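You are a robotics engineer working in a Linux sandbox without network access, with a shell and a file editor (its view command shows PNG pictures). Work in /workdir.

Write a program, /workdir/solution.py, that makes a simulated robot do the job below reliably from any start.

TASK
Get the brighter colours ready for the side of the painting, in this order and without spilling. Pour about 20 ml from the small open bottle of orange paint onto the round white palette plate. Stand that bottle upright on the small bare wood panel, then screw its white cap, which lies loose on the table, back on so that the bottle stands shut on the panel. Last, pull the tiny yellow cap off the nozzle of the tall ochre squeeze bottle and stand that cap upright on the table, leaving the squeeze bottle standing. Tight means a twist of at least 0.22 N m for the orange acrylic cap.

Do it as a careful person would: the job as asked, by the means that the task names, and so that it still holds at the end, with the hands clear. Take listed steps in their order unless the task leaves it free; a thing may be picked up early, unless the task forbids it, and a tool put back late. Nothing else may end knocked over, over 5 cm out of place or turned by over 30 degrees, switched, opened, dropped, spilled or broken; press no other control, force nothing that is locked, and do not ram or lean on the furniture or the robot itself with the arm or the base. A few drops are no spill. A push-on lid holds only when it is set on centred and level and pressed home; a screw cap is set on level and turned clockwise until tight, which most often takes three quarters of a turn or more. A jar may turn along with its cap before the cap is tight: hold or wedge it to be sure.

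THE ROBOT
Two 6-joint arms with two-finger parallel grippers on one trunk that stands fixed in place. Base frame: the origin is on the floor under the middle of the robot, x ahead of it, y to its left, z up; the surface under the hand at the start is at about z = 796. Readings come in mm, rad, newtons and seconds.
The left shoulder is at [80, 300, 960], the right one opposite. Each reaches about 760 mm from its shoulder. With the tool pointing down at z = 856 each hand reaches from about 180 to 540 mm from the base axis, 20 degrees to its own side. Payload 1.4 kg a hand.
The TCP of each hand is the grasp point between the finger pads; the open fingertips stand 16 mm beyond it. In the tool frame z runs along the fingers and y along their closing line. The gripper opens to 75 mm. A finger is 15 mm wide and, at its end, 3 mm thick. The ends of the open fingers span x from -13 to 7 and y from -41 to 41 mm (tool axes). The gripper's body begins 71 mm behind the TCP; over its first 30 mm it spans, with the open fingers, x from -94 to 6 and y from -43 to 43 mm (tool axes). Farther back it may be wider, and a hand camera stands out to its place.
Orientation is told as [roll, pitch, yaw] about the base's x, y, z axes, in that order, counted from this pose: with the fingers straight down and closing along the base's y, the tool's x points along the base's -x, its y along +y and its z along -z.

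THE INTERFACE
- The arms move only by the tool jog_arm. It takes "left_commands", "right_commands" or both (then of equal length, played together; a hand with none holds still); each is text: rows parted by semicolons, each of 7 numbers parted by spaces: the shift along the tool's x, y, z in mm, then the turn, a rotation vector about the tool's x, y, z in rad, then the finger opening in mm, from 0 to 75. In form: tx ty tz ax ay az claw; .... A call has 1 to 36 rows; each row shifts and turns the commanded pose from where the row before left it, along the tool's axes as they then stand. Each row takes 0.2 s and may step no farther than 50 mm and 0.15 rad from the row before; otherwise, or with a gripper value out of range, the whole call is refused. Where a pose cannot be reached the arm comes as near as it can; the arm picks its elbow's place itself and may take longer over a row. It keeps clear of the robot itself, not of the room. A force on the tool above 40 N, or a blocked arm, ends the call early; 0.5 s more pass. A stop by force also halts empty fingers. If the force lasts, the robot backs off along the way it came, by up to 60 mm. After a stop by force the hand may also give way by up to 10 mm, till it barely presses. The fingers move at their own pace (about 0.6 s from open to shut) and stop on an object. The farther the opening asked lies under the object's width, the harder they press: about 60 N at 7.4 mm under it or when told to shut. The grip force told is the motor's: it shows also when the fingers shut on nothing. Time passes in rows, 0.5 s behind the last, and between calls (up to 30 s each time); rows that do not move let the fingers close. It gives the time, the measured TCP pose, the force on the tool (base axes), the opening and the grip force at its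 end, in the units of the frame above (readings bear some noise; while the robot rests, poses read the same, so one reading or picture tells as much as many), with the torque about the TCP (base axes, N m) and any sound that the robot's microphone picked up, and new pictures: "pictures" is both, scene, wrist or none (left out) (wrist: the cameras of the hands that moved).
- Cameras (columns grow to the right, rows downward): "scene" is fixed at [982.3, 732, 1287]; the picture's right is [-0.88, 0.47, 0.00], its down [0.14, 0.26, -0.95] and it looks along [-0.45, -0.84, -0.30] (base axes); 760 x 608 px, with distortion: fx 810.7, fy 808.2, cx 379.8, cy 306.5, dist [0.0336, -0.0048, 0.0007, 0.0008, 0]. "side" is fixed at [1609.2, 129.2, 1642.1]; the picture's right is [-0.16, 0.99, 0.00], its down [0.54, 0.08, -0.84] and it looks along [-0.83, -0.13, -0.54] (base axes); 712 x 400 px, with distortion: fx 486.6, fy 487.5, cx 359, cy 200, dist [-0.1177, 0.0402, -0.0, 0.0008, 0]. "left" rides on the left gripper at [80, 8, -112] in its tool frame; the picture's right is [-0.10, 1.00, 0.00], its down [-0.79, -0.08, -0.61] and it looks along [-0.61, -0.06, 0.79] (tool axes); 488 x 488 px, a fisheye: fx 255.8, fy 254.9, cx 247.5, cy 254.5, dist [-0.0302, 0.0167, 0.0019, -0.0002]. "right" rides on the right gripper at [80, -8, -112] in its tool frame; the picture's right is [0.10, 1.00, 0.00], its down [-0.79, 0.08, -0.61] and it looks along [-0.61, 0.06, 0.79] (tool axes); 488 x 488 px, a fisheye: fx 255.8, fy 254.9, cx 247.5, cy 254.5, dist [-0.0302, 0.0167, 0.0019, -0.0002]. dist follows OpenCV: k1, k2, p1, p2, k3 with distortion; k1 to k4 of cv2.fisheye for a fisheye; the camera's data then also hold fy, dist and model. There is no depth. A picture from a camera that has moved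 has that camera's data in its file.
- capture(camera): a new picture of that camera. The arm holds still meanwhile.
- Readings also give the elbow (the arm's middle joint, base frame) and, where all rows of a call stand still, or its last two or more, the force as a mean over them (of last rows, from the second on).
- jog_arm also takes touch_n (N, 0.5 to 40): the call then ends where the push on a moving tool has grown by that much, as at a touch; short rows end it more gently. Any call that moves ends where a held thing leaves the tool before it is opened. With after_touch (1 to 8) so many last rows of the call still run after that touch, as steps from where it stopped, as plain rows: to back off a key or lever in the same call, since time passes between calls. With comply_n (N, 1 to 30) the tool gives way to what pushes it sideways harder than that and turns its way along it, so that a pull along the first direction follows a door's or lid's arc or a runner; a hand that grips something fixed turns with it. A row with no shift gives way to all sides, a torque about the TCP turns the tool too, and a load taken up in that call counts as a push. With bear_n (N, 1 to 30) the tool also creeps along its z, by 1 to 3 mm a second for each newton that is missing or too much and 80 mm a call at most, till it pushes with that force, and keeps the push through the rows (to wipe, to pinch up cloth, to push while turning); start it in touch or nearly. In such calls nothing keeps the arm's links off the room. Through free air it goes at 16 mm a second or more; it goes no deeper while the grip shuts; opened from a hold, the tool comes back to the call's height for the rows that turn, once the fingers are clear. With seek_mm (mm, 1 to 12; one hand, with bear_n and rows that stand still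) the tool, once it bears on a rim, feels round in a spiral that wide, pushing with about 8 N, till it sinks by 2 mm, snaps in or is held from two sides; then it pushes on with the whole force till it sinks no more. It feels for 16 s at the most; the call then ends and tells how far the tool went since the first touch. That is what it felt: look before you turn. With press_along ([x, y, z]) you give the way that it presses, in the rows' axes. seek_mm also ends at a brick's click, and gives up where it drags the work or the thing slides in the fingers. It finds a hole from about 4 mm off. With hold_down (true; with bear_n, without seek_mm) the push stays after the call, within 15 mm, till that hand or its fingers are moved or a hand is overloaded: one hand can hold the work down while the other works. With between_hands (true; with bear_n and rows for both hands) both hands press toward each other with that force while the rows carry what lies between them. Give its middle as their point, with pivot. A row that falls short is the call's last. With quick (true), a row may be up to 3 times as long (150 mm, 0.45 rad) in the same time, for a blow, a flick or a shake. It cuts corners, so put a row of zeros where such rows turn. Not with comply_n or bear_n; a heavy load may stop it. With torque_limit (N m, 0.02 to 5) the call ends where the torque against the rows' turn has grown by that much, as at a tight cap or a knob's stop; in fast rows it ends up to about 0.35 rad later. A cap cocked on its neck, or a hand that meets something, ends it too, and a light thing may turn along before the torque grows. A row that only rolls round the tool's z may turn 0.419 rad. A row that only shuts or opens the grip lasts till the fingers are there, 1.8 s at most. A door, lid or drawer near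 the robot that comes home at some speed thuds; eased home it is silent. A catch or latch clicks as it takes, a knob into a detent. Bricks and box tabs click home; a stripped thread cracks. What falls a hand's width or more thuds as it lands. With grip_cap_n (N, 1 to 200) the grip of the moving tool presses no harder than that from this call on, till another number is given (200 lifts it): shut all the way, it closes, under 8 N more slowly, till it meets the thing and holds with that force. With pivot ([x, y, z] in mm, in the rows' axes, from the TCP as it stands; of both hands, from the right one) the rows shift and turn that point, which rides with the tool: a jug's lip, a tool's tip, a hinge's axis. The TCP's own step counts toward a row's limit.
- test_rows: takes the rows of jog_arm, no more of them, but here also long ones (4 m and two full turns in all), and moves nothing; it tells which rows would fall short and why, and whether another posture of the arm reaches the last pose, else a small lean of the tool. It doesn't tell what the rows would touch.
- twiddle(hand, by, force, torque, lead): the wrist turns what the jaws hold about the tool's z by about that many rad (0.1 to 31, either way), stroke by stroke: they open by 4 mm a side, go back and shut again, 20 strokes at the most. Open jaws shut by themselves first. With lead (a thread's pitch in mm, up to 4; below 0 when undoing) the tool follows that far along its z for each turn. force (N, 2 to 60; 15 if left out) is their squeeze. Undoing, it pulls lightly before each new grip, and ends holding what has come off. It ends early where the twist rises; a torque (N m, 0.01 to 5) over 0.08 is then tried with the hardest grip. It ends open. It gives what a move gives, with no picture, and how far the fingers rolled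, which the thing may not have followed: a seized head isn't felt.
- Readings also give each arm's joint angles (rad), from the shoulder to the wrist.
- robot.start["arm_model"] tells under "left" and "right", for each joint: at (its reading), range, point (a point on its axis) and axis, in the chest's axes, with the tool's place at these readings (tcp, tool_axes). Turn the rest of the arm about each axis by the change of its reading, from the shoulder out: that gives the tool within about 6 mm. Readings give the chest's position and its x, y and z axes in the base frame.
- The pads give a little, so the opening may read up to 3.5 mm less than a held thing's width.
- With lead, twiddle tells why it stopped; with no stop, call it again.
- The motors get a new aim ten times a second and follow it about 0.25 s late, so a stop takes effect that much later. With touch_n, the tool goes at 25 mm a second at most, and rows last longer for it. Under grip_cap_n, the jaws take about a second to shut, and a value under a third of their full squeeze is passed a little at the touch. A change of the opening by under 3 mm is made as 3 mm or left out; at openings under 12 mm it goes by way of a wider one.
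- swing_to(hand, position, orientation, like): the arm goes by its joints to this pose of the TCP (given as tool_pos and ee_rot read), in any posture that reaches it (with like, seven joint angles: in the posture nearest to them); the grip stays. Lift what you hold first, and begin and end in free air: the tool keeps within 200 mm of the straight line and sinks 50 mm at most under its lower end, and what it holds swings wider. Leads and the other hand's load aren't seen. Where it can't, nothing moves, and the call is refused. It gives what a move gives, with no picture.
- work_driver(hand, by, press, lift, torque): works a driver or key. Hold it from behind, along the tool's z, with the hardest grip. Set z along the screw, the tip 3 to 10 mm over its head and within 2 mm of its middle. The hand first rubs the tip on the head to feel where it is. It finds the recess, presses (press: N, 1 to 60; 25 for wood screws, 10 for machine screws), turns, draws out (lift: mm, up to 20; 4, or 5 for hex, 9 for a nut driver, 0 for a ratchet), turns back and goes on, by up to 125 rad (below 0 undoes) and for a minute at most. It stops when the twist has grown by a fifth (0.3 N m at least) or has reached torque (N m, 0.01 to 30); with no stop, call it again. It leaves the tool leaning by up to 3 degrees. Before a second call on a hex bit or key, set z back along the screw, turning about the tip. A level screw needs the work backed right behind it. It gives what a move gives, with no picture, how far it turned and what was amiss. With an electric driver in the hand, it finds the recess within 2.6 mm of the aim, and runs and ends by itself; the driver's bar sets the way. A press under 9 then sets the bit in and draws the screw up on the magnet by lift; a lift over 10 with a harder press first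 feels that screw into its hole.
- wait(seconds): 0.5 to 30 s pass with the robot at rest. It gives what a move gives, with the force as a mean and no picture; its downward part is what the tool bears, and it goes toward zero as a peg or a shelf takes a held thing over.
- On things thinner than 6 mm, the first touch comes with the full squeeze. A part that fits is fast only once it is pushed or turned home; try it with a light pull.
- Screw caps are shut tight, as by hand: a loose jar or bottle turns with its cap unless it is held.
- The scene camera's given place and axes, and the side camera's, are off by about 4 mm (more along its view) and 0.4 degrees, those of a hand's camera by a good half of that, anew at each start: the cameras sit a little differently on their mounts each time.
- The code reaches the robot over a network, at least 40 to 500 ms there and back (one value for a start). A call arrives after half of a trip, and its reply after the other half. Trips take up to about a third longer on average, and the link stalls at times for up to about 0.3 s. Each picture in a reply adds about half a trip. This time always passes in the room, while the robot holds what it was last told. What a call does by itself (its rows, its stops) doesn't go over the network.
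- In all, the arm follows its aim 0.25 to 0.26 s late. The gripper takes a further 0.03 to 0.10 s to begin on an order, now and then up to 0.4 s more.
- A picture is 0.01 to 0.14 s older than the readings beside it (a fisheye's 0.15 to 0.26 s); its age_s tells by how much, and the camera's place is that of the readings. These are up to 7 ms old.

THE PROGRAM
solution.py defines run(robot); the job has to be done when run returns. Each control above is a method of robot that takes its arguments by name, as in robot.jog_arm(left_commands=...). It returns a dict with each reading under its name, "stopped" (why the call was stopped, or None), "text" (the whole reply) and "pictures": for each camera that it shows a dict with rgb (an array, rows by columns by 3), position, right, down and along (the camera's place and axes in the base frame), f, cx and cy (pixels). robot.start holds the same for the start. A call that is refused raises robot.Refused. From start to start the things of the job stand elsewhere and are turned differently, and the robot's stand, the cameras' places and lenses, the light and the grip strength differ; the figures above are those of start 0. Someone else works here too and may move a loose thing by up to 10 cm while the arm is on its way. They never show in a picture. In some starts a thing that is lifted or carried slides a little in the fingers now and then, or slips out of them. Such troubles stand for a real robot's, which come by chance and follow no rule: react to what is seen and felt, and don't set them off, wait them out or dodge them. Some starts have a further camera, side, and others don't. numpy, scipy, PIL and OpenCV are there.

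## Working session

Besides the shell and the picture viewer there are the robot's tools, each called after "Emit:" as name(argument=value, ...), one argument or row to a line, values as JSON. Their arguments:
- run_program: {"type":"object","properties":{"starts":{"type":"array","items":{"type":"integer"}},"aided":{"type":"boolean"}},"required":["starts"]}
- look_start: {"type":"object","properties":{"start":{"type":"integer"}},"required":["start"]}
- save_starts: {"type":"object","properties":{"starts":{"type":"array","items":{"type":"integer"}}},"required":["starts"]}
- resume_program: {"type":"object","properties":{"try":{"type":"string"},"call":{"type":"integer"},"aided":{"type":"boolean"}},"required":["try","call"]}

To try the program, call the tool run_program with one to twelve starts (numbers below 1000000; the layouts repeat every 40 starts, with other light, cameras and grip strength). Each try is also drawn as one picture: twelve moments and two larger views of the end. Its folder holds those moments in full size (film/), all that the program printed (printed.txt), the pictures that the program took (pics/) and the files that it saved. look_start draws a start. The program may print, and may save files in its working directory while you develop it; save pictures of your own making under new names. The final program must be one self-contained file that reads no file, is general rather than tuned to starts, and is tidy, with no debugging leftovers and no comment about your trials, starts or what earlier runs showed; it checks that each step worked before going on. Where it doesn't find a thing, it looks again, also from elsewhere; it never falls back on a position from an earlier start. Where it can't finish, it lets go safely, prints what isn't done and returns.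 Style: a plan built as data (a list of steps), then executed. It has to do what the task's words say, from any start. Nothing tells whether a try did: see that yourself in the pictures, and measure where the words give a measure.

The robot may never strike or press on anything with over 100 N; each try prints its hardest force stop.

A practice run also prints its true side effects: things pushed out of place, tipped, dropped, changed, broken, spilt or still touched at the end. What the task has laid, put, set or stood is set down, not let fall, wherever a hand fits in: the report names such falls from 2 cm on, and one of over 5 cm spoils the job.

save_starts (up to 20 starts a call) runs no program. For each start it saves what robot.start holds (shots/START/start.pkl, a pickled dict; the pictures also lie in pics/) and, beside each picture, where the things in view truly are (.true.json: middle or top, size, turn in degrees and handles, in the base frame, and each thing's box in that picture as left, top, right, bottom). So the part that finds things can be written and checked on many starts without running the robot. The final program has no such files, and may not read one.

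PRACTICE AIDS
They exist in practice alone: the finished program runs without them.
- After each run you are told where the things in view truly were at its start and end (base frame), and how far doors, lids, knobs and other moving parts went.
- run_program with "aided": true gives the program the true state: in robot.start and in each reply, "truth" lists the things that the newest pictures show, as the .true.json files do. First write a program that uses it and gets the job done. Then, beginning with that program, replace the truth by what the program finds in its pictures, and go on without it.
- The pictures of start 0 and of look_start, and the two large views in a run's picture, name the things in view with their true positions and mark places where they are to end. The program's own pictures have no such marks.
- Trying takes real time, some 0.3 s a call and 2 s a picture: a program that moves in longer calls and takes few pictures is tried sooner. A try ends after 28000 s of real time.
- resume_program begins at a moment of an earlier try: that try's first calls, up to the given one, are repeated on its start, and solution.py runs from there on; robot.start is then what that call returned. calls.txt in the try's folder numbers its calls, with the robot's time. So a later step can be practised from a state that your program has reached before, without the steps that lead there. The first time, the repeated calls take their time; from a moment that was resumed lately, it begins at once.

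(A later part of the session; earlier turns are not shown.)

Emit:
run_program(
  starts=[453,400,403,404,405,408,409,412,414,416,417,418],
)

```text
start 453: the program ran to its end; ended at 331 s after 181 calls; force stops 0; side effects: none; picture: runs/032_start453/film.png
truly, at the start (base frame, mm): orange acrylic bottle middle [332.0, -79.0, 871.0], turned 147.0 degrees; palette plate middle [750.0, -202.0, 816.0], turned -90.0 degrees; bare wood panel middle [471.0, -227.0, 804.0], turned 104.0 degrees; yellow paint squeeze bottle middle [521.0, -377.0, 903.0], turned -102.0 degrees; green flat brush middle [402.0, 357.0, 810.0], turned 28.0 degrees; orange acrylic cap middle [450.0, -360.0, 808.0], turned -90.0 degrees; nozzle cap middle [521.0, -377.0, 1005.0], turned -102.0 degrees; black pencil middle [555.0, 488.0, 804.0], turned 4.0 degrees; red tube plug middle [496.0, 546.0, 810.0], turned 12.0 degrees; paper towel roll middle [641.0, -413.0, 939.0], turned -90.0 degrees; taped painting middle [620.0, 158.0, 802.0], turned -92.0 degrees; roll's loose sheet middle [639.0, -448.0, 940.0], its own corners [[682.0, -407.0, 801.0], [586.0, -438.0, 800.0], [577.0, -429.0, 1076.0], [676.0, -396.0, 1078.0]], 7% lying open; gesso jar lid middle [438.0, 588.0, 829.0], turned -90.0 degrees; clear brush guard middle [567.0, 532.0, 806.0], turned 13.0 degrees; gesso jar middle [438.0, 588.0, 816.0], turned -90.0 degrees; brown pointed brush middle [573.0, 564.0, 808.0], turned -168.0 degrees
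truly, at the end (base frame, mm): orange acrylic bottle middle [478.0, -216.0, 875.0], turned 23.0 degrees; palette plate middle [750.0, -202.0, 816.0], turned -90.0 degrees; bare wood panel middle [472.0, -227.0, 804.0], turned 104.0 degrees; yellow paint squeeze bottle middle [521.0, -377.0, 903.0], turned -102.0 degrees; green flat brush middle [402.0, 357.0, 810.0], turned 28.0 degrees; orange acrylic cap middle [478.0, -216.0, 937.0], turned 82.0 degrees; nozzle cap middle [435.0, -362.0, 805.0], turned -92.0 degrees; black pencil middle [555.0, 488.0, 804.0], turned 4.0 degrees; taped painting middle [620.0, 158.0, 802.0], turned -92.0 degrees; red tube plug middle [496.0, 546.0, 810.0], turned 12.0 degrees; paper towel roll middle [641.0, -413.0, 939.0], turned -90.0 degrees; gesso jar lid middle [438.0, 588.0, 829.0], turned -90.0 degrees; clear brush guard middle [567.0, 532.0, 806.0], turned 13.0 degrees; gesso jar middle [438.0, 588.0, 816.0], turned -90.0 degrees; roll's loose sheet middle [639.0, -448.0, 940.0], its own corners [[682.0, -407.0, 801.0], [586.0, -438.0, 800.0], [577.0, -429.0, 1076.0], [676.0, -396.0, 1078.0]], 7% lying open; brown pointed brush middle [573.0, 564.0, 808.0], turned -168.0 degrees
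truly, parts that move: pail's wire loop turns from 0 (shut) to 85 (open) degrees: -0 at the start, -0 to -0 on the way, -0 at the end
About 19 ml of paint lie on the plate.
The white cap is tight: it stood a twist of 0.56 N m.
All done.

start 400: the program ran to its end; ended at 317 s after 187 calls; force stops 0; side effects: none; picture: runs/032_start400/film.png
truly, at the start (base frame, mm): orange acrylic bottle middle [470.0, -20.0, 871.0], turned -90.0 degrees; palette plate middle [750.0, -152.0, 816.0], turned -90.0 degrees; bare wood panel middle [429.0, -190.0, 804.0], turned -93.0 degrees; yellow paint squeeze bottle middle [557.0, -169.0, 903.0], turned 179.0 degrees; orange acrylic cap middle [450.0, -310.0, 808.0], turned -90.0 degrees; green flat brush middle [402.0, 407.0, 810.0], turned 28.0 degrees; nozzle cap middle [557.0, -169.0, 1005.0], turned 179.0 degrees; taped painting middle [620.0, 208.0, 802.0], turned -92.0 degrees; paper towel roll middle [641.0, -363.0, 939.0], turned -90.0 degrees; roll's loose sheet middle [639.0, -398.0, 940.0], its own corners [[682.0, -357.0, 801.0], [586.0, -388.0, 800.0], [577.0, -379.0, 1076.0], [676.0, -346.0, 1078.0]], 7% lying open; black pencil middle [555.0, 538.0, 804.0], turned 4.0 degrees; red tube plug middle [496.0, 596.0, 810.0], turned 12.0 degrees; clear brush guard middle [567.0, 582.0, 806.0], turned 13.0 degrees; gesso jar lid middle [438.0, 638.0, 829.0], turned -90.0 degrees; gesso jar middle [438.0, 638.0, 816.0], turned -90.0 degrees; brown pointed brush middle [573.0, 614.0, 808.0], turned -168.0 degrees
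truly, at the end (base frame, mm): orange acrylic bottle middle [431.0, -185.0, 875.0], turned -77.0 degrees; palette plate middle [750.0, -152.0, 816.0], turned -90.0 degrees; bare wood panel middle [429.0, -190.0, 804.0], turned -93.0 degrees; yellow paint squeeze bottle middle [557.0, -169.0, 903.0], turned 179.0 degrees; orange acrylic cap middle [431.0, -185.0, 937.0], turned 3.0 degrees; green flat brush middle [402.0, 407.0, 810.0], turned 28.0 degrees; nozzle cap middle [452.0, -310.0, 805.0], turned -146.0 degrees; taped painting middle [620.0, 208.0, 802.0], turned -92.0 degrees; paper towel roll middle [641.0, -363.0, 939.0], turned -90.0 degrees; roll's loose sheet middle [639.0, -398.0, 940.0], its own corners [[682.0, -357.0, 801.0], [586.0, -388.0, 800.0], [577.0, -379.0, 1076.0], [676.0, -346.0, 1078.0]], 7% lying open; black pencil middle [555.0, 538.0, 804.0], turned 4.0 degrees; clear brush guard middle [567.0, 582.0, 806.0], turned 13.0 degrees; brown pointed brush middle [573.0, 614.0, 808.0], turned -168.0 degrees; clear brush tube middle [571.0, 613.0, 810.0], turned 12.0 degrees; pink eraser middle [525.0, 654.0, 806.0], turned -76.0 degrees; black flat brush middle [772.0, -401.0, 902.0], turned 87.0 degrees
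truly, parts that move: pail's wire loop turns from 0 (shut) to 85 (open) degrees: -0 at the start, -0 to -0 on the way, -0 at the end
About 20 ml of paint lie on the plate.
The white cap is tight: it stood a twist of 0.65 N m.
All done.

start 403: the program ran to its end; ended at 353 s after 193 calls; force stops 0; side effects: none; picture: runs/032_start403/film.png
truly, at the start (base frame, mm): orange acrylic bottle middle [470.0, -70.0, 871.0], turned -90.0 degrees; palette plate middle [750.0, -202.0, 816.0], turned -90.0 degrees; bare wood panel middle [440.0, -235.0, 804.0], turned 0.0 degrees; yellow paint squeeze bottle middle [531.0, -369.0, 903.0], turned 118.0 degrees; green flat brush middle [402.0, 357.0, 810.0], turned 28.0 degrees; orange acrylic cap middle [450.0, -360.0, 808.0], turned -90.0 degrees; nozzle cap middle [531.0, -369.0, 1005.0], turned 118.0 degrees; black pencil middle [555.0, 488.0, 804.0], turned 4.0 degrees; red tube plug middle [496.0, 546.0, 810.0], turned 12.0 degrees; paper towel roll middle [641.0, -413.0, 939.0], turned -90.0 degrees; taped painting middle [620.0, 158.0, 802.0], turned -92.0 degrees; roll's loose sheet middle [639.0, -448.0, 940.0], its own corners [[682.0, -407.0, 801.0], [586.0, -438.0, 800.0], [577.0, -429.0, 1076.0], [676.0, -396.0, 1078.0]], 7% lying open; gesso jar lid middle [438.0, 588.0, 829.0], turned -90.0 degrees; clear brush guard middle [567.0, 532.0, 806.0], turned 13.0 degrees; gesso jar middle [438.0, 588.0, 816.0], turned -90.0 degrees; brown pointed brush middle [573.0, 564.0, 808.0], turned -168.0 degrees
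truly, at the end (base frame, mm): orange acrylic bottle middle [443.0, -233.0, 875.0], turned -117.0 degrees; palette plate middle [750.0, -202.0, 816.0], turned -90.0 degrees; bare wood panel middle [440.0, -235.0, 804.0], turned 0.0 degrees; yellow paint squeeze bottle middle [531.0, -369.0, 903.0], turned 118.0 degrees; orange acrylic cap middle [443.0, -233.0, 937.0], turned 72.0 degrees; green flat brush middle [402.0, 357.0, 810.0], turned 28.0 degrees; black pencil middle [555.0, 488.0, 804.0], turned 4.0 degrees; nozzle cap middle [453.0, -361.0, 805.0], turned 136.0 degrees; taped painting middle [620.0, 158.0, 802.0], turned -92.0 degrees; red tube plug middle [496.0, 546.0, 810.0], turned 12.0 degrees; paper towel roll middle [641.0, -413.0, 939.0], turned -90.0 degrees; gesso jar lid middle [438.0, 588.0, 829.0], turned -90.0 degrees; clear brush guard middle [567.0, 532.0, 806.0], turned 13.0 degrees; gesso jar middle [438.0, 588.0, 816.0], turned -90.0 degrees; roll's loose sheet middle [639.0, -448.0, 940.0], its own corners [[682.0, -407.0, 801.0], [586.0, -438.0, 800.0], [577.0, -429.0, 1076.0], [676.0, -396.0, 1078.0]], 7% lying open; brown pointed brush middle [573.0, 564.0, 808.0], turned -168.0 degrees
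truly, parts that move: pail's wire loop turns from 0 (shut) to 85 (open) degrees: -0 at the start, -0 to -0 on the way, -0 at the end
About 22 ml of paint lie on the plate.
The white cap is tight: it stood a twist of 0.72 N m.
All done.

start 404: the program ran to its end; ended at 338 s after 204 calls; force stops 0; side effects: none; picture: runs/032_start404/film.png
truly, at the start (base frame, mm): orange acrylic bottle middle [367.0, -43.0, 871.0], turned -121.0 degrees; palette plate middle [750.0, -152.0, 816.0], turned -90.0 degrees; bare wood panel middle [440.0, -185.0, 804.0], turned 0.0 degrees; yellow paint squeeze bottle middle [573.0, -213.0, 903.0], turned -41.0 degrees; orange acrylic cap middle [450.0, -310.0, 808.0], turned -90.0 degrees; green flat brush middle [402.0, 407.0, 810.0], turned 28.0 degrees; nozzle cap middle [573.0, -213.0, 1005.0], turned -41.0 degrees; taped painting middle [620.0, 208.0, 802.0], turned -92.0 degrees; paper towel roll middle [641.0, -363.0, 939.0], turned -90.0 degrees; roll's loose sheet middle [639.0, -398.0, 940.0], its own corners [[682.0, -357.0, 801.0], [586.0, -388.0, 800.0], [577.0, -379.0, 1076.0], [676.0, -346.0, 1078.0]], 7% lying open; black pencil middle [555.0, 538.0, 804.0], turned 4.0 degrees; red tube plug middle [496.0, 596.0, 810.0], turned 12.0 degrees; clear brush guard middle [567.0, 582.0, 806.0], turned 13.0 degrees; gesso jar lid middle [438.0, 638.0, 829.0], turned -90.0 degrees; gesso jar middle [438.0, 638.0, 816.0], turned -90.0 degrees; brown pointed brush middle [573.0, 614.0, 808.0], turned -168.0 degrees
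truly, at the end (base frame, mm): orange acrylic bottle middle [438.0, -185.0, 875.0], turned -158.0 degrees; palette plate middle [750.0, -152.0, 816.0], turned -90.0 degrees; bare wood panel middle [440.0, -185.0, 804.0], turned 0.0 degrees; yellow paint squeeze bottle middle [573.0, -213.0, 903.0], turned -42.0 degrees; orange acrylic cap middle [438.0, -185.0, 937.0], turned 2.0 degrees; green flat brush middle [402.0, 407.0, 810.0], turned 28.0 degrees; taped painting middle [620.0, 208.0, 802.0], turned -92.0 degrees; nozzle cap middle [449.0, -312.0, 805.0], turned 35.0 degrees; paper towel roll middle [641.0, -363.0, 939.0], turned -90.0 degrees; roll's loose sheet middle [639.0, -398.0, 940.0], its own corners [[682.0, -357.0, 801.0], [586.0, -388.0, 800.0], [577.0, -379.0, 1076.0], [676.0, -346.0, 1078.0]], 7% lying open; black pencil middle [555.0, 538.0, 804.0], turned 4.0 degrees; red tube plug middle [496.0, 596.0, 810.0], turned 12.0 degrees; clear brush guard middle [567.0, 582.0, 806.0], turned 13.0 degrees; gesso jar lid middle [438.0, 638.0, 829.0], turned -90.0 degrees; gesso jar middle [438.0, 638.0, 816.0], turned -90.0 degrees; brown pointed brush middle [573.0, 614.0, 808.0], turned -168.0 degrees
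truly, parts that move: pail's wire loop turns from 0 (shut) to 85 (open) degrees: -0 at the start, -0 to -0 on the way, -0 at the end
About 20 ml of paint lie on the plate.
The white cap is tight: it stood a twist of 0.69 N m.
All done.

start 405: the program ran to its end; ended at 310 s after 215 calls; force stops 0; side effects: none; picture: runs/032_start405/film.png
truly, at the start (base frame, mm): orange acrylic bottle middle [394.0, -9.0, 871.0], turned 66.0 degrees; palette plate middle [800.0, -202.0, 816.0], turned -90.0 degrees; bare wood panel middle [508.0, -243.0, 804.0], turned -4.0 degrees; yellow paint squeeze bottle middle [631.0, -317.0, 903.0], turned 96.0 degrees; green flat brush middle [452.0, 357.0, 810.0], turned 28.0 degrees; orange acrylic cap middle [500.0, -360.0, 808.0], turned -90.0 degrees; nozzle cap middle [631.0, -317.0, 1005.0], turned 96.0 degrees; black pencil middle [605.0, 488.0, 804.0], turned 4.0 degrees; red tube plug middle [546.0, 546.0, 810.0], turned 12.0 degrees; gesso jar lid middle [488.0, 588.0, 829.0], turned -90.0 degrees; gesso jar middle [488.0, 588.0, 816.0], turned -90.0 degrees; taped painting middle [670.0, 158.0, 802.0], turned -92.0 degrees; paper towel roll middle [691.0, -413.0, 939.0], turned -90.0 degrees; clear brush guard middle [617.0, 532.0, 806.0], turned 13.0 degrees; roll's loose sheet middle [689.0, -448.0, 940.0], its own corners [[732.0, -407.0, 801.0], [636.0, -438.0, 800.0], [627.0, -429.0, 1076.0], [726.0, -396.0, 1078.0]], 7% lying open; brown pointed brush middle [623.0, 564.0, 808.0], turned -168.0 degrees
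truly, at the end (base frame, mm): orange acrylic bottle middle [494.0, -228.0, 875.0], turned -71.0 degrees; palette plate middle [800.0, -202.0, 816.0], turned -90.0 degrees; bare wood panel middle [509.0, -242.0, 804.0], turned -4.0 degrees; yellow paint squeeze bottle middle [630.0, -318.0, 903.0], turned 95.0 degrees; green flat brush middle [452.0, 357.0, 810.0], turned 28.0 degrees; orange acrylic cap middle [494.0, -228.0, 937.0], turned 15.0 degrees; black pencil middle [605.0, 488.0, 804.0], turned 4.0 degrees; red tube plug middle [546.0, 546.0, 810.0], turned 12.0 degrees; nozzle cap middle [496.0, -365.0, 805.0], turned 172.0 degrees; gesso jar lid middle [488.0, 588.0, 829.0], turned -90.0 degrees; gesso jar middle [488.0, 588.0, 816.0], turned -90.0 degrees; clear brush guard middle [617.0, 532.0, 806.0], turned 13.0 degrees; paper towel roll middle [691.0, -413.0, 939.0], turned -90.0 degrees; taped painting middle [670.0, 158.0, 802.0], turned -92.0 degrees; brown pointed brush middle [623.0, 564.0, 808.0], turned -168.0 degrees; clear brush tube middle [621.0, 563.0, 810.0], turned 12.0 degrees
truly, parts that move: pail's wire loop turns from 0 (shut) to 85 (open) degrees: -0 at the start, -0 to -0 on the way, -0 at the end
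About 20 ml of paint lie on the plate.
The white cap is tight: it stood a twist of 0.65 N m.
All done.

start 408: the program ran to its end; ended at 395 s after 224 calls; force stops 0; side effects: none; picture: runs/032_start408/film.png
truly, at the start (base frame, mm): orange acrylic bottle middle [470.0, -20.0, 871.0], turned -90.0 degrees; palette plate middle [750.0, -152.0, 816.0], turned -90.0 degrees; bare wood panel middle [457.0, -183.0, 804.0], turned -102.0 degrees; yellow paint squeeze bottle middle [605.0, -262.0, 903.0], turned -90.0 degrees; orange acrylic cap middle [450.0, -310.0, 808.0], turned -90.0 degrees; green flat brush middle [402.0, 407.0, 810.0], turned 28.0 degrees; nozzle cap middle [605.0, -262.0, 1005.0], turned -90.0 degrees; taped painting middle [620.0, 208.0, 802.0], turned -92.0 degrees; paper towel roll middle [641.0, -363.0, 939.0], turned -90.0 degrees; roll's loose sheet middle [639.0, -398.0, 940.0], its own corners [[682.0, -357.0, 801.0], [586.0, -388.0, 800.0], [577.0, -379.0, 1076.0], [676.0, -346.0, 1078.0]], 7% lying open; black pencil middle [555.0, 538.0, 804.0], turned 4.0 degrees; red tube plug middle [496.0, 596.0, 810.0], turned 12.0 degrees; clear brush guard middle [567.0, 582.0, 806.0], turned 13.0 degrees; gesso jar lid middle [438.0, 638.0, 829.0], turned -90.0 degrees; gesso jar middle [438.0, 638.0, 816.0], turned -90.0 degrees; brown pointed brush middle [573.0, 614.0, 808.0], turned -168.0 degrees
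truly, at the end (base frame, mm): orange acrylic bottle middle [463.0, -186.0, 875.0], turned 154.0 degrees; palette plate middle [750.0, -152.0, 816.0], turned -90.0 degrees; bare wood panel middle [458.0, -183.0, 804.0], turned -102.0 degrees; yellow paint squeeze bottle middle [604.0, -262.0, 903.0], turned -90.0 degrees; orange acrylic cap middle [463.0, -186.0, 937.0], turned 15.0 degrees; green flat brush middle [402.0, 407.0, 810.0], turned 28.0 degrees; nozzle cap middle [450.0, -312.0, 805.0], turned 15.0 degrees; paper towel roll middle [641.0, -363.0, 939.0], turned -90.0 degrees; taped painting middle [620.0, 208.0, 802.0], turned -92.0 degrees; roll's loose sheet middle [639.0, -398.0, 940.0], its own corners [[682.0, -357.0, 801.0], [586.0, -388.0, 800.0], [577.0, -379.0, 1076.0], [676.0, -346.0, 1078.0]], 7% lying open; black pencil middle [555.0, 538.0, 804.0], turned 4.0 degrees; gesso jar lid middle [438.0, 638.0, 829.0], turned -90.0 degrees; clear brush guard middle [567.0, 582.0, 806.0], turned 13.0 degrees; brown pointed brush middle [573.0, 614.0, 808.0], turned -168.0 degrees; clear brush tube middle [571.0, 613.0, 810.0], turned 12.0 degrees; pink eraser middle [525.0, 654.0, 806.0], turned -76.0 degrees
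truly, parts that move: pail's wire loop turns from 0 (shut) to 85 (open) degrees: -0 at the start, -0 to -0 on the way, -0 at the end
  (call 22) Could not take the orange bottle: the right arm was stopped: stopped in row 6 (right hand): the held thing left the tool; the commanded pose is now the measured one.
About 20 ml of paint lie on the plate.
The white cap is tight: it stood a twist of 0.63 N m.
All done.

start 409: the program ran to its end; ended at 331 s after 217 calls; force stops 0; side effects: none; picture: runs/032_start409/film.png
truly, at the start (base frame, mm): orange acrylic bottle middle [403.0, 18.0, 871.0], turned -56.0 degrees; palette plate middle [800.0, -152.0, 816.0], turned -90.0 degrees; bare wood panel middle [527.0, -205.0, 804.0], turned 91.0 degrees; yellow paint squeeze bottle middle [655.0, -262.0, 903.0], turned -90.0 degrees; orange acrylic cap middle [500.0, -310.0, 808.0], turned -90.0 degrees; green flat brush middle [452.0, 407.0, 810.0], turned 28.0 degrees; nozzle cap middle [655.0, -262.0, 1005.0], turned -90.0 degrees; taped painting middle [670.0, 208.0, 802.0], turned -92.0 degrees; paper towel roll middle [691.0, -363.0, 939.0], turned -90.0 degrees; roll's loose sheet middle [689.0, -398.0, 940.0], its own corners [[732.0, -357.0, 801.0], [636.0, -388.0, 800.0], [627.0, -379.0, 1076.0], [726.0, -346.0, 1078.0]], 7% lying open; black pencil middle [605.0, 538.0, 804.0], turned 4.0 degrees; red tube plug middle [546.0, 596.0, 810.0], turned 12.0 degrees; gesso jar lid middle [488.0, 638.0, 829.0], turned -90.0 degrees; gesso jar middle [488.0, 638.0, 816.0], turned -90.0 degrees; clear brush guard middle [617.0, 582.0, 806.0], turned 13.0 degrees; brown pointed brush middle [623.0, 614.0, 808.0], turned -168.0 degrees
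truly, at the end (base frame, mm): orange acrylic bottle middle [520.0, -197.0, 875.0], turned -168.0 degrees; palette plate middle [800.0, -152.0, 816.0], turned -90.0 degrees; bare wood panel middle [528.0, -205.0, 804.0], turned 91.0 degrees; yellow paint squeeze bottle middle [655.0, -263.0, 903.0], turned -90.0 degrees; orange acrylic cap middle [520.0, -197.0, 937.0], turned -3.0 degrees; green flat brush middle [452.0, 407.0, 810.0], turned 28.0 degrees; nozzle cap middle [502.0, -313.0, 805.0], turned -13.0 degrees; taped painting middle [670.0, 208.0, 802.0], turned -92.0 degrees; paper towel roll middle [691.0, -363.0, 939.0], turned -90.0 degrees; roll's loose sheet middle [689.0, -398.0, 940.0], its own corners [[732.0, -357.0, 801.0], [636.0, -388.0, 800.0], [627.0, -379.0, 1076.0], [726.0, -346.0, 1078.0]], 7% lying open; black pencil middle [605.0, 538.0, 804.0], turned 4.0 degrees; red tube plug middle [546.0, 596.0, 810.0], turned 12.0 degrees; clear brush guard middle [617.0, 582.0, 806.0], turned 13.0 degrees; brown pointed brush middle [623.0, 614.0, 808.0], turned -168.0 degrees; clear brush tube middle [621.0, 613.0, 810.0], turned 12.0 degrees; pink eraser middle [575.0, 654.0, 806.0], turned -76.0 degrees
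truly, parts that move: pail's wire loop turns from 0 (shut) to 85 (open) degrees: -0 at the start, -0 to -0 on the way, -0 at the end
About 19 ml of paint lie on the plate.
The white cap is tight: it stood a twist of 0.67 N m.
All done.

start 412: the program ran to its end; ended at 308 s after 198 calls; force stops 0; side effects: none; picture: runs/032_start412/film.png
truly, at the start (base frame, mm): orange acrylic bottle middle [520.0, -20.0, 871.0], turned -90.0 degrees; palette plate middle [800.0, -152.0, 816.0], turned -90.0 degrees; bare wood panel middle [480.0, -185.0, 804.0], turned 169.0 degrees; yellow paint squeeze bottle middle [634.0, -222.0, 903.0], turned -175.0 degrees; orange acrylic cap middle [500.0, -310.0, 808.0], turned -90.0 degrees; green flat brush middle [452.0, 407.0, 810.0], turned 28.0 degrees; nozzle cap middle [634.0, -222.0, 1005.0], turned -175.0 degrees; taped painting middle [670.0, 208.0, 802.0], turned -92.0 degrees; paper towel roll middle [691.0, -363.0, 939.0], turned -90.0 degrees; roll's loose sheet middle [689.0, -398.0, 940.0], its own corners [[732.0, -357.0, 801.0], [636.0, -388.0, 800.0], [627.0, -379.0, 1076.0], [726.0, -346.0, 1078.0]], 7% lying open; black pencil middle [605.0, 538.0, 804.0], turned 4.0 degrees; red tube plug middle [546.0, 596.0, 810.0], turned 12.0 degrees; gesso jar lid middle [488.0, 638.0, 829.0], turned -90.0 degrees; gesso jar middle [488.0, 638.0, 816.0], turned -90.0 degrees; clear brush guard middle [617.0, 582.0, 806.0], turned 13.0 degrees; brown pointed brush middle [623.0, 614.0, 808.0], turned -168.0 degrees
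truly, at the end (base frame, mm): orange acrylic bottle middle [483.0, -180.0, 875.0], turned -95.0 degrees; palette plate middle [800.0, -152.0, 816.0], turned -90.0 degrees; bare wood panel middle [481.0, -184.0, 804.0], turned 169.0 degrees; yellow paint squeeze bottle middle [634.0, -222.0, 903.0], turned -176.0 degrees; orange acrylic cap middle [483.0, -180.0, 937.0], turned 4.0 degrees; green flat brush middle [452.0, 407.0, 810.0], turned 28.0 degrees; nozzle cap middle [500.0, -311.0, 805.0], turned -121.0 degrees; paper towel roll middle [691.0, -363.0, 939.0], turned -90.0 degrees; roll's loose sheet middle [689.0, -398.0, 940.0], its own corners [[732.0, -357.0, 801.0], [636.0, -388.0, 800.0], [627.0, -379.0, 1076.0], [726.0, -346.0, 1078.0]], 7% lying open; taped painting middle [670.0, 208.0, 802.0], turned -92.0 degrees; black pencil middle [605.0, 538.0, 804.0], turned 4.0 degrees; red tube plug middle [546.0, 596.0, 810.0], turned 12.0 degrees; gesso jar lid middle [488.0, 638.0, 829.0], turned -90.0 degrees; gesso jar middle [488.0, 638.0, 816.0], turned -90.0 degrees; clear brush guard middle [617.0, 582.0, 806.0], turned 13.0 degrees; brown pointed brush middle [623.0, 614.0, 808.0], turned -168.0 degrees
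truly, parts that move: pail's wire loop turns from 0 (shut) to 85 (open) degrees: -0 at the start, -0 to -0 on the way, -0 at the end
About 20 ml of paint lie on the plate.
The white cap is tight: it stood a twist of 0.60 N m.
All done.

start 414: the program ran to its end; ended at 348 s after 215 calls; force stops 0; side effects: none; picture: runs/032_start414/film.png
truly, at the start (base frame, mm): orange acrylic bottle middle [470.0, -20.0, 871.0], turned -90.0 degrees; palette plate middle [750.0, -152.0, 816.0], turned -90.0 degrees; bare wood panel middle [446.0, -201.0, 804.0], turned 87.0 degrees; yellow paint squeeze bottle middle [605.0, -262.0, 903.0], turned -90.0 degrees; orange acrylic cap middle [450.0, -310.0, 808.0], turned -90.0 degrees; green flat brush middle [402.0, 407.0, 810.0], turned 28.0 degrees; nozzle cap middle [605.0, -262.0, 1005.0], turned -90.0 degrees; taped painting middle [620.0, 208.0, 802.0], turned -92.0 degrees; paper towel roll middle [641.0, -363.0, 939.0], turned -90.0 degrees; roll's loose sheet middle [639.0, -398.0, 940.0], its own corners [[682.0, -357.0, 801.0], [586.0, -388.0, 800.0], [577.0, -379.0, 1076.0], [676.0, -346.0, 1078.0]], 7% lying open; black pencil middle [555.0, 538.0, 804.0], turned 4.0 degrees; red tube plug middle [496.0, 596.0, 810.0], turned 12.0 degrees; clear brush guard middle [567.0, 582.0, 806.0], turned 13.0 degrees; gesso jar lid middle [438.0, 638.0, 829.0], turned -90.0 degrees; gesso jar middle [438.0, 638.0, 816.0], turned -90.0 degrees; brown pointed brush middle [573.0, 614.0, 808.0], turned -168.0 degrees
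truly, at the end (base frame, mm): orange acrylic bottle middle [446.0, -201.0, 875.0], turned 153.0 degrees; palette plate middle [750.0, -152.0, 816.0], turned -90.0 degrees; bare wood panel middle [446.0, -201.0, 804.0], turned 87.0 degrees; yellow paint squeeze bottle middle [605.0, -262.0, 903.0], turned -90.0 degrees; orange acrylic cap middle [446.0, -201.0, 937.0], turned 1.0 degrees; green flat brush middle [402.0, 407.0, 810.0], turned 28.0 degrees; nozzle cap middle [451.0, -316.0, 805.0], turned 24.0 degrees; taped painting middle [620.0, 208.0, 802.0], turned -92.0 degrees; paper towel roll middle [641.0, -363.0, 939.0], turned -90.0 degrees; roll's loose sheet middle [639.0, -398.0, 940.0], its own corners [[682.0, -357.0, 801.0], [586.0, -388.0, 800.0], [577.0, -379.0, 1076.0], [676.0, -346.0, 1078.0]], 7% lying open; black pencil middle [555.0, 538.0, 804.0], turned 4.0 degrees; clear brush guard middle [567.0, 582.0, 806.0], turned 13.0 degrees; brown pointed brush middle [573.0, 614.0, 808.0], turned -168.0 degrees; clear brush tube middle [571.0, 613.0, 810.0], turned 12.0 degrees; black flat brush middle [772.0, -401.0, 902.0], turned 87.0 degrees
truly, parts that move: pail's wire loop turns from 0 (shut) to 85 (open) degrees: -0 at the start, -0 to -0 on the way, -0 at the end; teal spray bottle trigger turns from 0 (shut) to 18 (open) degrees: -0 at the start, -0 to -0 on the way, -0 at the end
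About 18 ml of paint lie on the plate.
The white cap is tight: it stood a twist of 0.68 N m.
All done.

start 416: the program ran to its end; ended at 358 s after 201 calls; force stops 0; side effects: none; picture: runs/032_start416/film.png
truly, at the start (base frame, mm): orange acrylic bottle middle [416.0, -27.0, 871.0], turned -84.0 degrees; palette plate middle [800.0, -152.0, 816.0], turned -90.0 degrees; bare wood panel middle [490.0, -185.0, 804.0], turned 0.0 degrees; yellow paint squeeze bottle middle [610.0, -263.0, 903.0], turned -157.0 degrees; orange acrylic cap middle [500.0, -310.0, 808.0], turned -90.0 degrees; green flat brush middle [452.0, 407.0, 810.0], turned 28.0 degrees; nozzle cap middle [610.0, -263.0, 1005.0], turned -157.0 degrees; taped painting middle [670.0, 208.0, 802.0], turned -92.0 degrees; paper towel roll middle [691.0, -363.0, 939.0], turned -90.0 degrees; roll's loose sheet middle [689.0, -398.0, 940.0], its own corners [[732.0, -357.0, 801.0], [636.0, -388.0, 800.0], [627.0, -379.0, 1076.0], [726.0, -346.0, 1078.0]], 7% lying open; black pencil middle [605.0, 538.0, 804.0], turned 4.0 degrees; red tube plug middle [546.0, 596.0, 810.0], turned 12.0 degrees; gesso jar lid middle [488.0, 638.0, 829.0], turned -90.0 degrees; gesso jar middle [488.0, 638.0, 816.0], turned -90.0 degrees; clear brush guard middle [617.0, 582.0, 806.0], turned 13.0 degrees; brown pointed brush middle [623.0, 614.0, 808.0], turned -168.0 degrees
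truly, at the end (base frame, mm): orange acrylic bottle middle [495.0, -186.0, 875.0], turned 163.0 degrees; palette plate middle [800.0, -152.0, 816.0], turned -90.0 degrees; bare wood panel middle [490.0, -185.0, 804.0], turned 0.0 degrees; yellow paint squeeze bottle middle [610.0, -263.0, 903.0], turned -156.0 degrees; orange acrylic cap middle [495.0, -186.0, 937.0], turned 23.0 degrees; green flat brush middle [452.0, 407.0, 810.0], turned 28.0 degrees; nozzle cap middle [498.0, -312.0, 805.0], turned -110.0 degrees; taped painting middle [670.0, 208.0, 802.0], turned -92.0 degrees; paper towel roll middle [691.0, -363.0, 939.0], turned -90.0 degrees; roll's loose sheet middle [689.0, -398.0, 940.0], its own corners [[732.0, -357.0, 801.0], [636.0, -388.0, 800.0], [627.0, -379.0, 1076.0], [726.0, -346.0, 1078.0]], 7% lying open; black pencil middle [605.0, 538.0, 804.0], turned 4.0 degrees; red tube plug middle [546.0, 596.0, 810.0], turned 12.0 degrees; gesso jar lid middle [488.0, 638.0, 829.0], turned -90.0 degrees; gesso jar middle [488.0, 638.0, 816.0], turned -90.0 degrees; clear brush guard middle [617.0, 582.0, 806.0], turned 13.0 degrees; brown pointed brush middle [623.0, 614.0, 808.0], turned -168.0 degrees
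truly, parts that move: pail's wire loop turns from 0 (shut) to 85 (open) degrees: -0 at the start, -0 to -0 on the way, -0 at the end
  (call 20) Could not take the orange bottle: the right arm was stopped: stopped in row 8 (right hand): the held thing left the tool; the commanded pose is now the measured one.
About 20 ml of paint lie on the plate.
The white cap is tight: it stood a twist of 0.58 N m.
All done.

start 417: the program ran to its end; ended at 378 s after 221 calls; force stops 0; side effects: ochre bottle/cap tipped; ochre bottle/cap on the floor; picture: runs/032_start417/film.png
truly, at the start (base frame, mm): orange acrylic bottle middle [520.0, -20.0, 871.0], turned -90.0 degrees; palette plate middle [800.0, -152.0, 816.0], turned -90.0 degrees; bare wood panel middle [490.0, -185.0, 804.0], turned 0.0 degrees; yellow paint squeeze bottle middle [612.0, -232.0, 903.0], turned -83.0 degrees; orange acrylic cap middle [500.0, -310.0, 808.0], turned -90.0 degrees; green flat brush middle [452.0, 407.0, 810.0], turned 28.0 degrees; nozzle cap middle [612.0, -232.0, 1005.0], turned -83.0 degrees; taped painting middle [670.0, 208.0, 802.0], turned -92.0 degrees; paper towel roll middle [691.0, -363.0, 939.0], turned -90.0 degrees; roll's loose sheet middle [689.0, -398.0, 940.0], its own corners [[732.0, -357.0, 801.0], [636.0, -388.0, 800.0], [627.0, -379.0, 1076.0], [726.0, -346.0, 1078.0]], 7% lying open; black pencil middle [605.0, 538.0, 804.0], turned 4.0 degrees; red tube plug middle [546.0, 596.0, 810.0], turned 12.0 degrees; gesso jar lid middle [488.0, 638.0, 829.0], turned -90.0 degrees; gesso jar middle [488.0, 638.0, 816.0], turned -90.0 degrees; clear brush guard middle [617.0, 582.0, 806.0], turned 13.0 degrees; brown pointed brush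 middle [623.0, 614.0, 808.0], turned -168.0 degrees
truly, at the end (base frame, mm): orange acrylic bottle middle [493.0, -187.0, 875.0], turned -168.0 degrees; palette plate middle [800.0, -152.0, 816.0], turned -90.0 degrees; bare wood panel middle [491.0, -185.0, 804.0], turned 0.0 degrees; yellow paint squeeze bottle middle [612.0, -232.0, 903.0], turned -83.0 degrees; orange acrylic cap middle [493.0, -187.0, 937.0], turned -4.0 degrees; green flat brush middle [452.0, 407.0, 810.0], turned 28.0 degrees; taped painting middle [670.0, 208.0, 802.0], turned -92.0 degrees; paper towel roll middle [691.0, -363.0, 939.0], turned -90.0 degrees; roll's loose sheet middle [689.0, -398.0, 940.0], its own corners [[732.0, -357.0, 801.0], [636.0, -388.0, 800.0], [627.0, -379.0, 1076.0], [726.0, -346.0, 1078.0]], 7% lying open; black pencil middle [605.0, 538.0, 804.0], turned 4.0 degrees; red tube plug middle [546.0, 596.0, 810.0], turned 12.0 degrees; clear brush guard middle [617.0, 582.0, 806.0], turned 13.0 degrees; brown pointed brush middle [623.0, 614.0, 808.0], turned -168.0 degrees; clear brush tube middle [621.0, 613.0, 810.0], turned 12.0 degrees; pink eraser middle [575.0, 654.0, 806.0], turned -76.0 degrees
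truly, parts that move: pail's wire loop turns from 0 (shut) to 85 (open) degrees: -0 at the start, -0 to -0 on the way, -0 at the end
  (call 20) Could not take the orange bottle: the right arm was stopped: stopped in row 7 (right hand): the held thing left the tool; the commanded pose is now the measured one.
About 21 ml of paint lie on the plate.
The white cap is tight: it stood a twist of 0.66 N m.
  (call 215) Could not stand the yellow cap on the table: the right arm was stopped: stopped in row 24 (right hand): the held thing left the tool; the commanded pose is now the measured one.
  (call 217) Could not stand the yellow cap on the table: the tip is no longer in the hand.
  (call 217) Could not stand the yellow cap on the table: the tip is no longer in the hand.
  (call 217) Could not stand the yellow cap on the table: the tip is no longer in the hand.
  (call 217) Could not stand the yellow cap on the table: the tip is no longer in the hand.
Not done: stand the yellow cap on the table; take the hands away.

start 418: the program ran to its end; ended at 314 s after 203 calls; force stops 0; side effects: none; picture: runs/032_start418/film.png
truly, at the start (base frame, mm): orange acrylic bottle middle [520.0, -20.0, 871.0], turned -90.0 degrees; palette plate middle [800.0, -152.0, 816.0], turned -90.0 degrees; bare wood panel middle [473.0, -186.0, 804.0], turned 5.0 degrees; yellow paint squeeze bottle middle [573.0, -352.0, 903.0], turned -174.0 degrees; orange acrylic cap middle [500.0, -310.0, 808.0], turned -90.0 degrees; green flat brush middle [452.0, 407.0, 810.0], turned 28.0 degrees; nozzle cap middle [573.0, -352.0, 1005.0], turned -174.0 degrees; taped painting middle [670.0, 208.0, 802.0], turned -92.0 degrees; paper towel roll middle [691.0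, -363.0, 939.0], turned -90.0 degrees; roll's loose sheet middle [689.0, -398.0, 940.0], its own corners [[732.0, -357.0, 801.0], [636.0, -388.0, 800.0], [627.0, -379.0, 1076.0], [726.0, -346.0, 1078.0]], 7% lying open; black pencil middle [605.0, 538.0, 804.0], turned 4.0 degrees; red tube plug middle [546.0, 596.0, 810.0], turned 12.0 degrees; gesso jar lid middle [488.0, 638.0, 829.0], turned -90.0 degrees; gesso jar middle [488.0, 638.0, 816.0], turned -90.0 degrees; clear brush guard middle [617.0, 582.0, 806.0], turned 13.0 degrees; brown pointed brush middle [623.0, 614.0, 808.0], turned -168.0 degrees
truly, at the end (base frame, mm): orange acrylic bottle middle [477.0, -179.0, 875.0], turned -109.0 degrees; palette plate middle [800.0, -152.0, 816.0], turned -90.0 degrees; bare wood panel middle [473.0, -186.0, 804.0], turned 5.0 degrees; yellow paint squeeze bottle middle [572.0, -352.0, 903.0], turned -174.0 degrees; orange acrylic cap middle [477.0, -179.0, 937.0], turned 85.0 degrees; green flat brush middle [452.0, 407.0, 810.0], turned 28.0 degrees; nozzle cap middle [486.0, -312.0, 805.0], turned -170.0 degrees; taped painting middle [670.0, 208.0, 802.0], turned -92.0 degrees; paper towel roll middle [691.0, -363.0, 939.0], turned -90.0 degrees; roll's loose sheet middle [689.0, -398.0, 940.0], its own corners [[732.0, -357.0, 801.0], [636.0, -388.0, 800.0], [627.0, -379.0, 1076.0], [726.0, -346.0, 1078.0]], 7% lying open; black pencil middle [605.0, 538.0, 804.0], turned 4.0 degrees; red tube plug middle [546.0, 596.0, 810.0], turned 12.0 degrees; clear brush guard middle [617.0, 582.0, 806.0], turned 13.0 degrees; brown pointed brush middle [623.0, 614.0, 808.0], turned -168.0 degrees; clear brush tube middle [621.0, 613.0, 810.0], turned 12.0 degrees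; pink eraser middle [575.0, 654.0, 806.0], turned -76.0 degrees
truly, parts that move: pail's wire loop turns from 0 (shut) to 85 (open) degrees: -0 at the start, -0 to -0 on the way, -0 at the end
About 20 ml of paint lie on the plate.
The white cap is tight: it stood a twist of 0.71 N m.
All done.
```

```bash
cd /workdir && python3 sm.py 032 && ls runs/032_start417 && awk '/^== pull/,/^-- err/' runs/032_start417/trace.txt | grep -v "room share\|right right" | cut -c1-170 | sed 's/cmd-q.*off/off/' | head -80
```

```text
start400 sv0:1 | sv3 | tb5 | po22 [1.0 3.5 6.5 9.8 13.1 17.2 19.7 @85.9] | sb7 N:pan,pan | hb5 | tc7 | seat9 taps0 | scr38 str7 Mz[0.1,0.1,0.1,0.2,0.0,0.4,0.7] | lg3 | pt7 | st9 | w2
start403 sv0:1 | sv3 | tb5 | po21 N:pla [1.0 5.6 9.8 14.1 18.8 21.9 @83.4] | sb7 N:pan | hb5 | tc9 | seat6 taps0 | scr49 str7 Mz[0.6,0.5,0.5,0.5,0.8,0.6,0.8] | lg3 | pt6 | st9 | w2
start404 sv0:1 | sv3 R:squ,squ,pan | tb5 | po19 N:pla [3.6 6.8 10.2 13.8 17.2 19.7 @80.6] | sb7 N:pan | hb10 | tc9 | seat8 taps0 | scr39 str6 Mz[0.1,0.1,0.2,0.1,0.4,0.5,0.8] | lg3 | pt16 | st9 | w2
start405 sv0:1 | sv3 | tb6 | po22 N:pla [1.5 4.4 7.8 11.5 15.2 18.2 20.4 @84.0] | sb7 N:pan | hb8 | tc5 | seat5 taps0 | scr46 str8 Mz[0.1,0.1,0.4,0.3,-0.0,0.4,0.7] | lg3 | pt21 R:tip | st9 | w2
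start408 sv0:1 | sv3 | tb8 P:bot STOP FAILED | tb5 | po20 N:pla [0.3 3.2 6.6 10.3 13.8 17.4 20.3 @82.0] | sb8 N:pan | hb5 | tc9 | seat30 taps5 | scr36 str6 Mz[0.1,0.1,-0.0,0.4,0.5,0.4,0.8] | lg3 | pt7 | st8 | w2
start409 sv0:1 | sv3 | tb6 | po25 N:pla [0.3 3.2 5.8 9.1 12.3 16.3 19.2 @88.4] | sb7 N:pan | hb5 | tc12 | seat9 taps2 | scr48 str8 Mz[0.1,0.1,0.1,0.1,-0.0,0.4,0.7] | lg3 | pt14 | st9 | w2
start412 sv0:1 | sv3 | tb5 | po23 R:pla N:pla [0.5 3.5 6.8 10.3 13.3 17.0 19.6 @86.5] | sb8 N:pan | hb7 | tc7 | seat12 taps1 | scr38 str6 Mz[0.1,0.1,0.1,0.0,0.0,0.5,0.7] | lg3 | pt10 | st10 | w2
start414 sv0:1 | sv3 | tb5 | po25 N:pla [0.7 3.9 7.3 11.6 15.6 18.3 @87.1] | sb7 N:pan | hb5 | tc6 | seat16 taps2 | scr36 str6 Mz[0.1,0.0,0.3,0.3,0.0,0.5,0.8] | lg3 | pt21 | st9 | w2
start416 sv0:1 | sv3 | tb7 P:bot STOP FAILED | tb5 | po23 N:pla [2.4 5.3 8.9 12.5 16.9 20.4 @85.4] | sb8 N:pan | hb6 | tc5 | seat9 taps0 | scr41 str7 Mz[0.1,0.1,0.1,0.2,-0.0,0.5,0.7] | lg3 | pt6 | st9 | w2
start417 sv0:1 | sv3 | tb7 P:bot STOP FAILED | tb5 | po24 [2.6 5.1 8.1 11.0 14.8 18.6 20.5 @86.5] | sb7 N:pan | hb6 | tc6 | seat21 taps4 | scr51 str8 Mz[0.1,0.3,0.4,-0.1,0.4,0.7,0.8] | lg3 | pt9 | st3 STOP FAILED | st0 FAILED | st0 FAILED | st0 FAILED | st2 FAILED
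start418 sv0:1 | sv3 | tb5 | po24 [1.3 3.4 6.1 9.2 12.7 15.8 18.4 20.0 @84.9] | sb7 N:pan | hb5 | tc8 | seat9 taps0 | scr48 str7 Mz[0.5,0.4,0.3,0.3,0.4,0.6,0.8] | lg3 | pt11 N:squ | st9 | w2
start453 sv0:1 | sv3 | tb6 | po20 N:pla [0.4 4.5 8.5 12.1 16.2 19.1 @82.1] | sb7 N:pan | hb5 | tc6 | seat6 taps0 | scr38 str7 Mz[0.1,0.1,0.1,0.2,0.0,0.5,0.7] | lg3 | pt7 N:squ | st9 | w2
calls.txt
film
film.png
log.pkl
pics
printed.txt
solution.py
trace.txt
== pull the yellow cap off call 196
   fuse #197 right squeeze share 0.89 n 136 [ 0.5  0.7 -1.7  0.5  0.4 -0.1] 
   fuse #198 scene bottle share 0.74 n 97 [-2.7 -3.4 -1.5 -0.2 -0.4 -0. ] 
   fuse #198 scene squeeze share 0.90 n 129 [-4.2 -6.2 -2.6 -0.9  0.5  0.1] 
   route [[579.0, -232.0, 1083.0]]
 #199 r t 343.1 tcp [ 579.9 -230.9 1082.9] off [-0.5 -1.4  0.3 -0.1 -0.2  0.4]
   fuse #200 right squeeze share 0.96 n 109 [ 0.6  0.7  1.8 -0.3 -3.1  0.3] 
 #201 r t 345.6 tcp [ 606.8 -232.8 1042.2] off [-0.3  0.5  0.1 -0.  -0.3  0.2]
   fuse #202 right squeeze share 0.96 n 112 [-1.5 -1.8  0.1  0.1 -2.5  0.1] 
 #203 r t 347.6 tcp [ 614.6 -233.7 1018.7] off [-0.3  1.6 -0.4  0.3 -0.3  0.6]
   fuse #204 right squeeze share 0.95 n 115 [-1.3 -0.5 -0.3  0.  -1.8 -0. ] 
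 #205 r t 349.7 tcp [ 615.2 -232.6 1014.1] off [-1.   0.6  4.2  0.2 -0.2  0. ]
 #206 r t 351.3 tcp [ 613.6 -231.  1015.5] off [ 0.6 -1.   2.8 -0.1 -0.6  0. ]
 #207 r t 352.8 tcp [ 615.1 -232.2 1018.8] off [-0.9  0.1 -0.5 -0.1  0.2  0.1]
   fuse #208 right squeeze share 0.97 n 117 [-0.6  0.2  0.6  0.2 -1.6 -0.1] 
 #209 r t 355.3 tcp [ 615.7 -230.6 1018.4] cmd-q [-0.3 -0.5  0.2 -0.   0.3 -0.1] gap 9.0 F [-5.4, -1.3, 0.2] M [0.06, -0.06, 0.07] {'grip_cap_n': 15} 
   put tip [ 621.  -232.  1006.6] ('right',)
 #210 r t 357.5 tcp [ 623.  -231.7 1045.2] off [ -8.8  -0.4 -18.8  -0.3   3.5   
 #211 r t 360.1 tcp [ 615.  -233.4 1051.2] off [-0.8  1.4 -2.9  0.2  0.4  0.5
   fuse #213 right tip share 0.95 n 28 [ 8.7  2.5 -1.6 -2.1 -1.2  0. ] 
-- err  | 23s l[ 0.8  0.5  0.   0.7  0.5 -2.2] r[ 0.2 -0.6  0.3 -2.2  0.1 -1.2]
```

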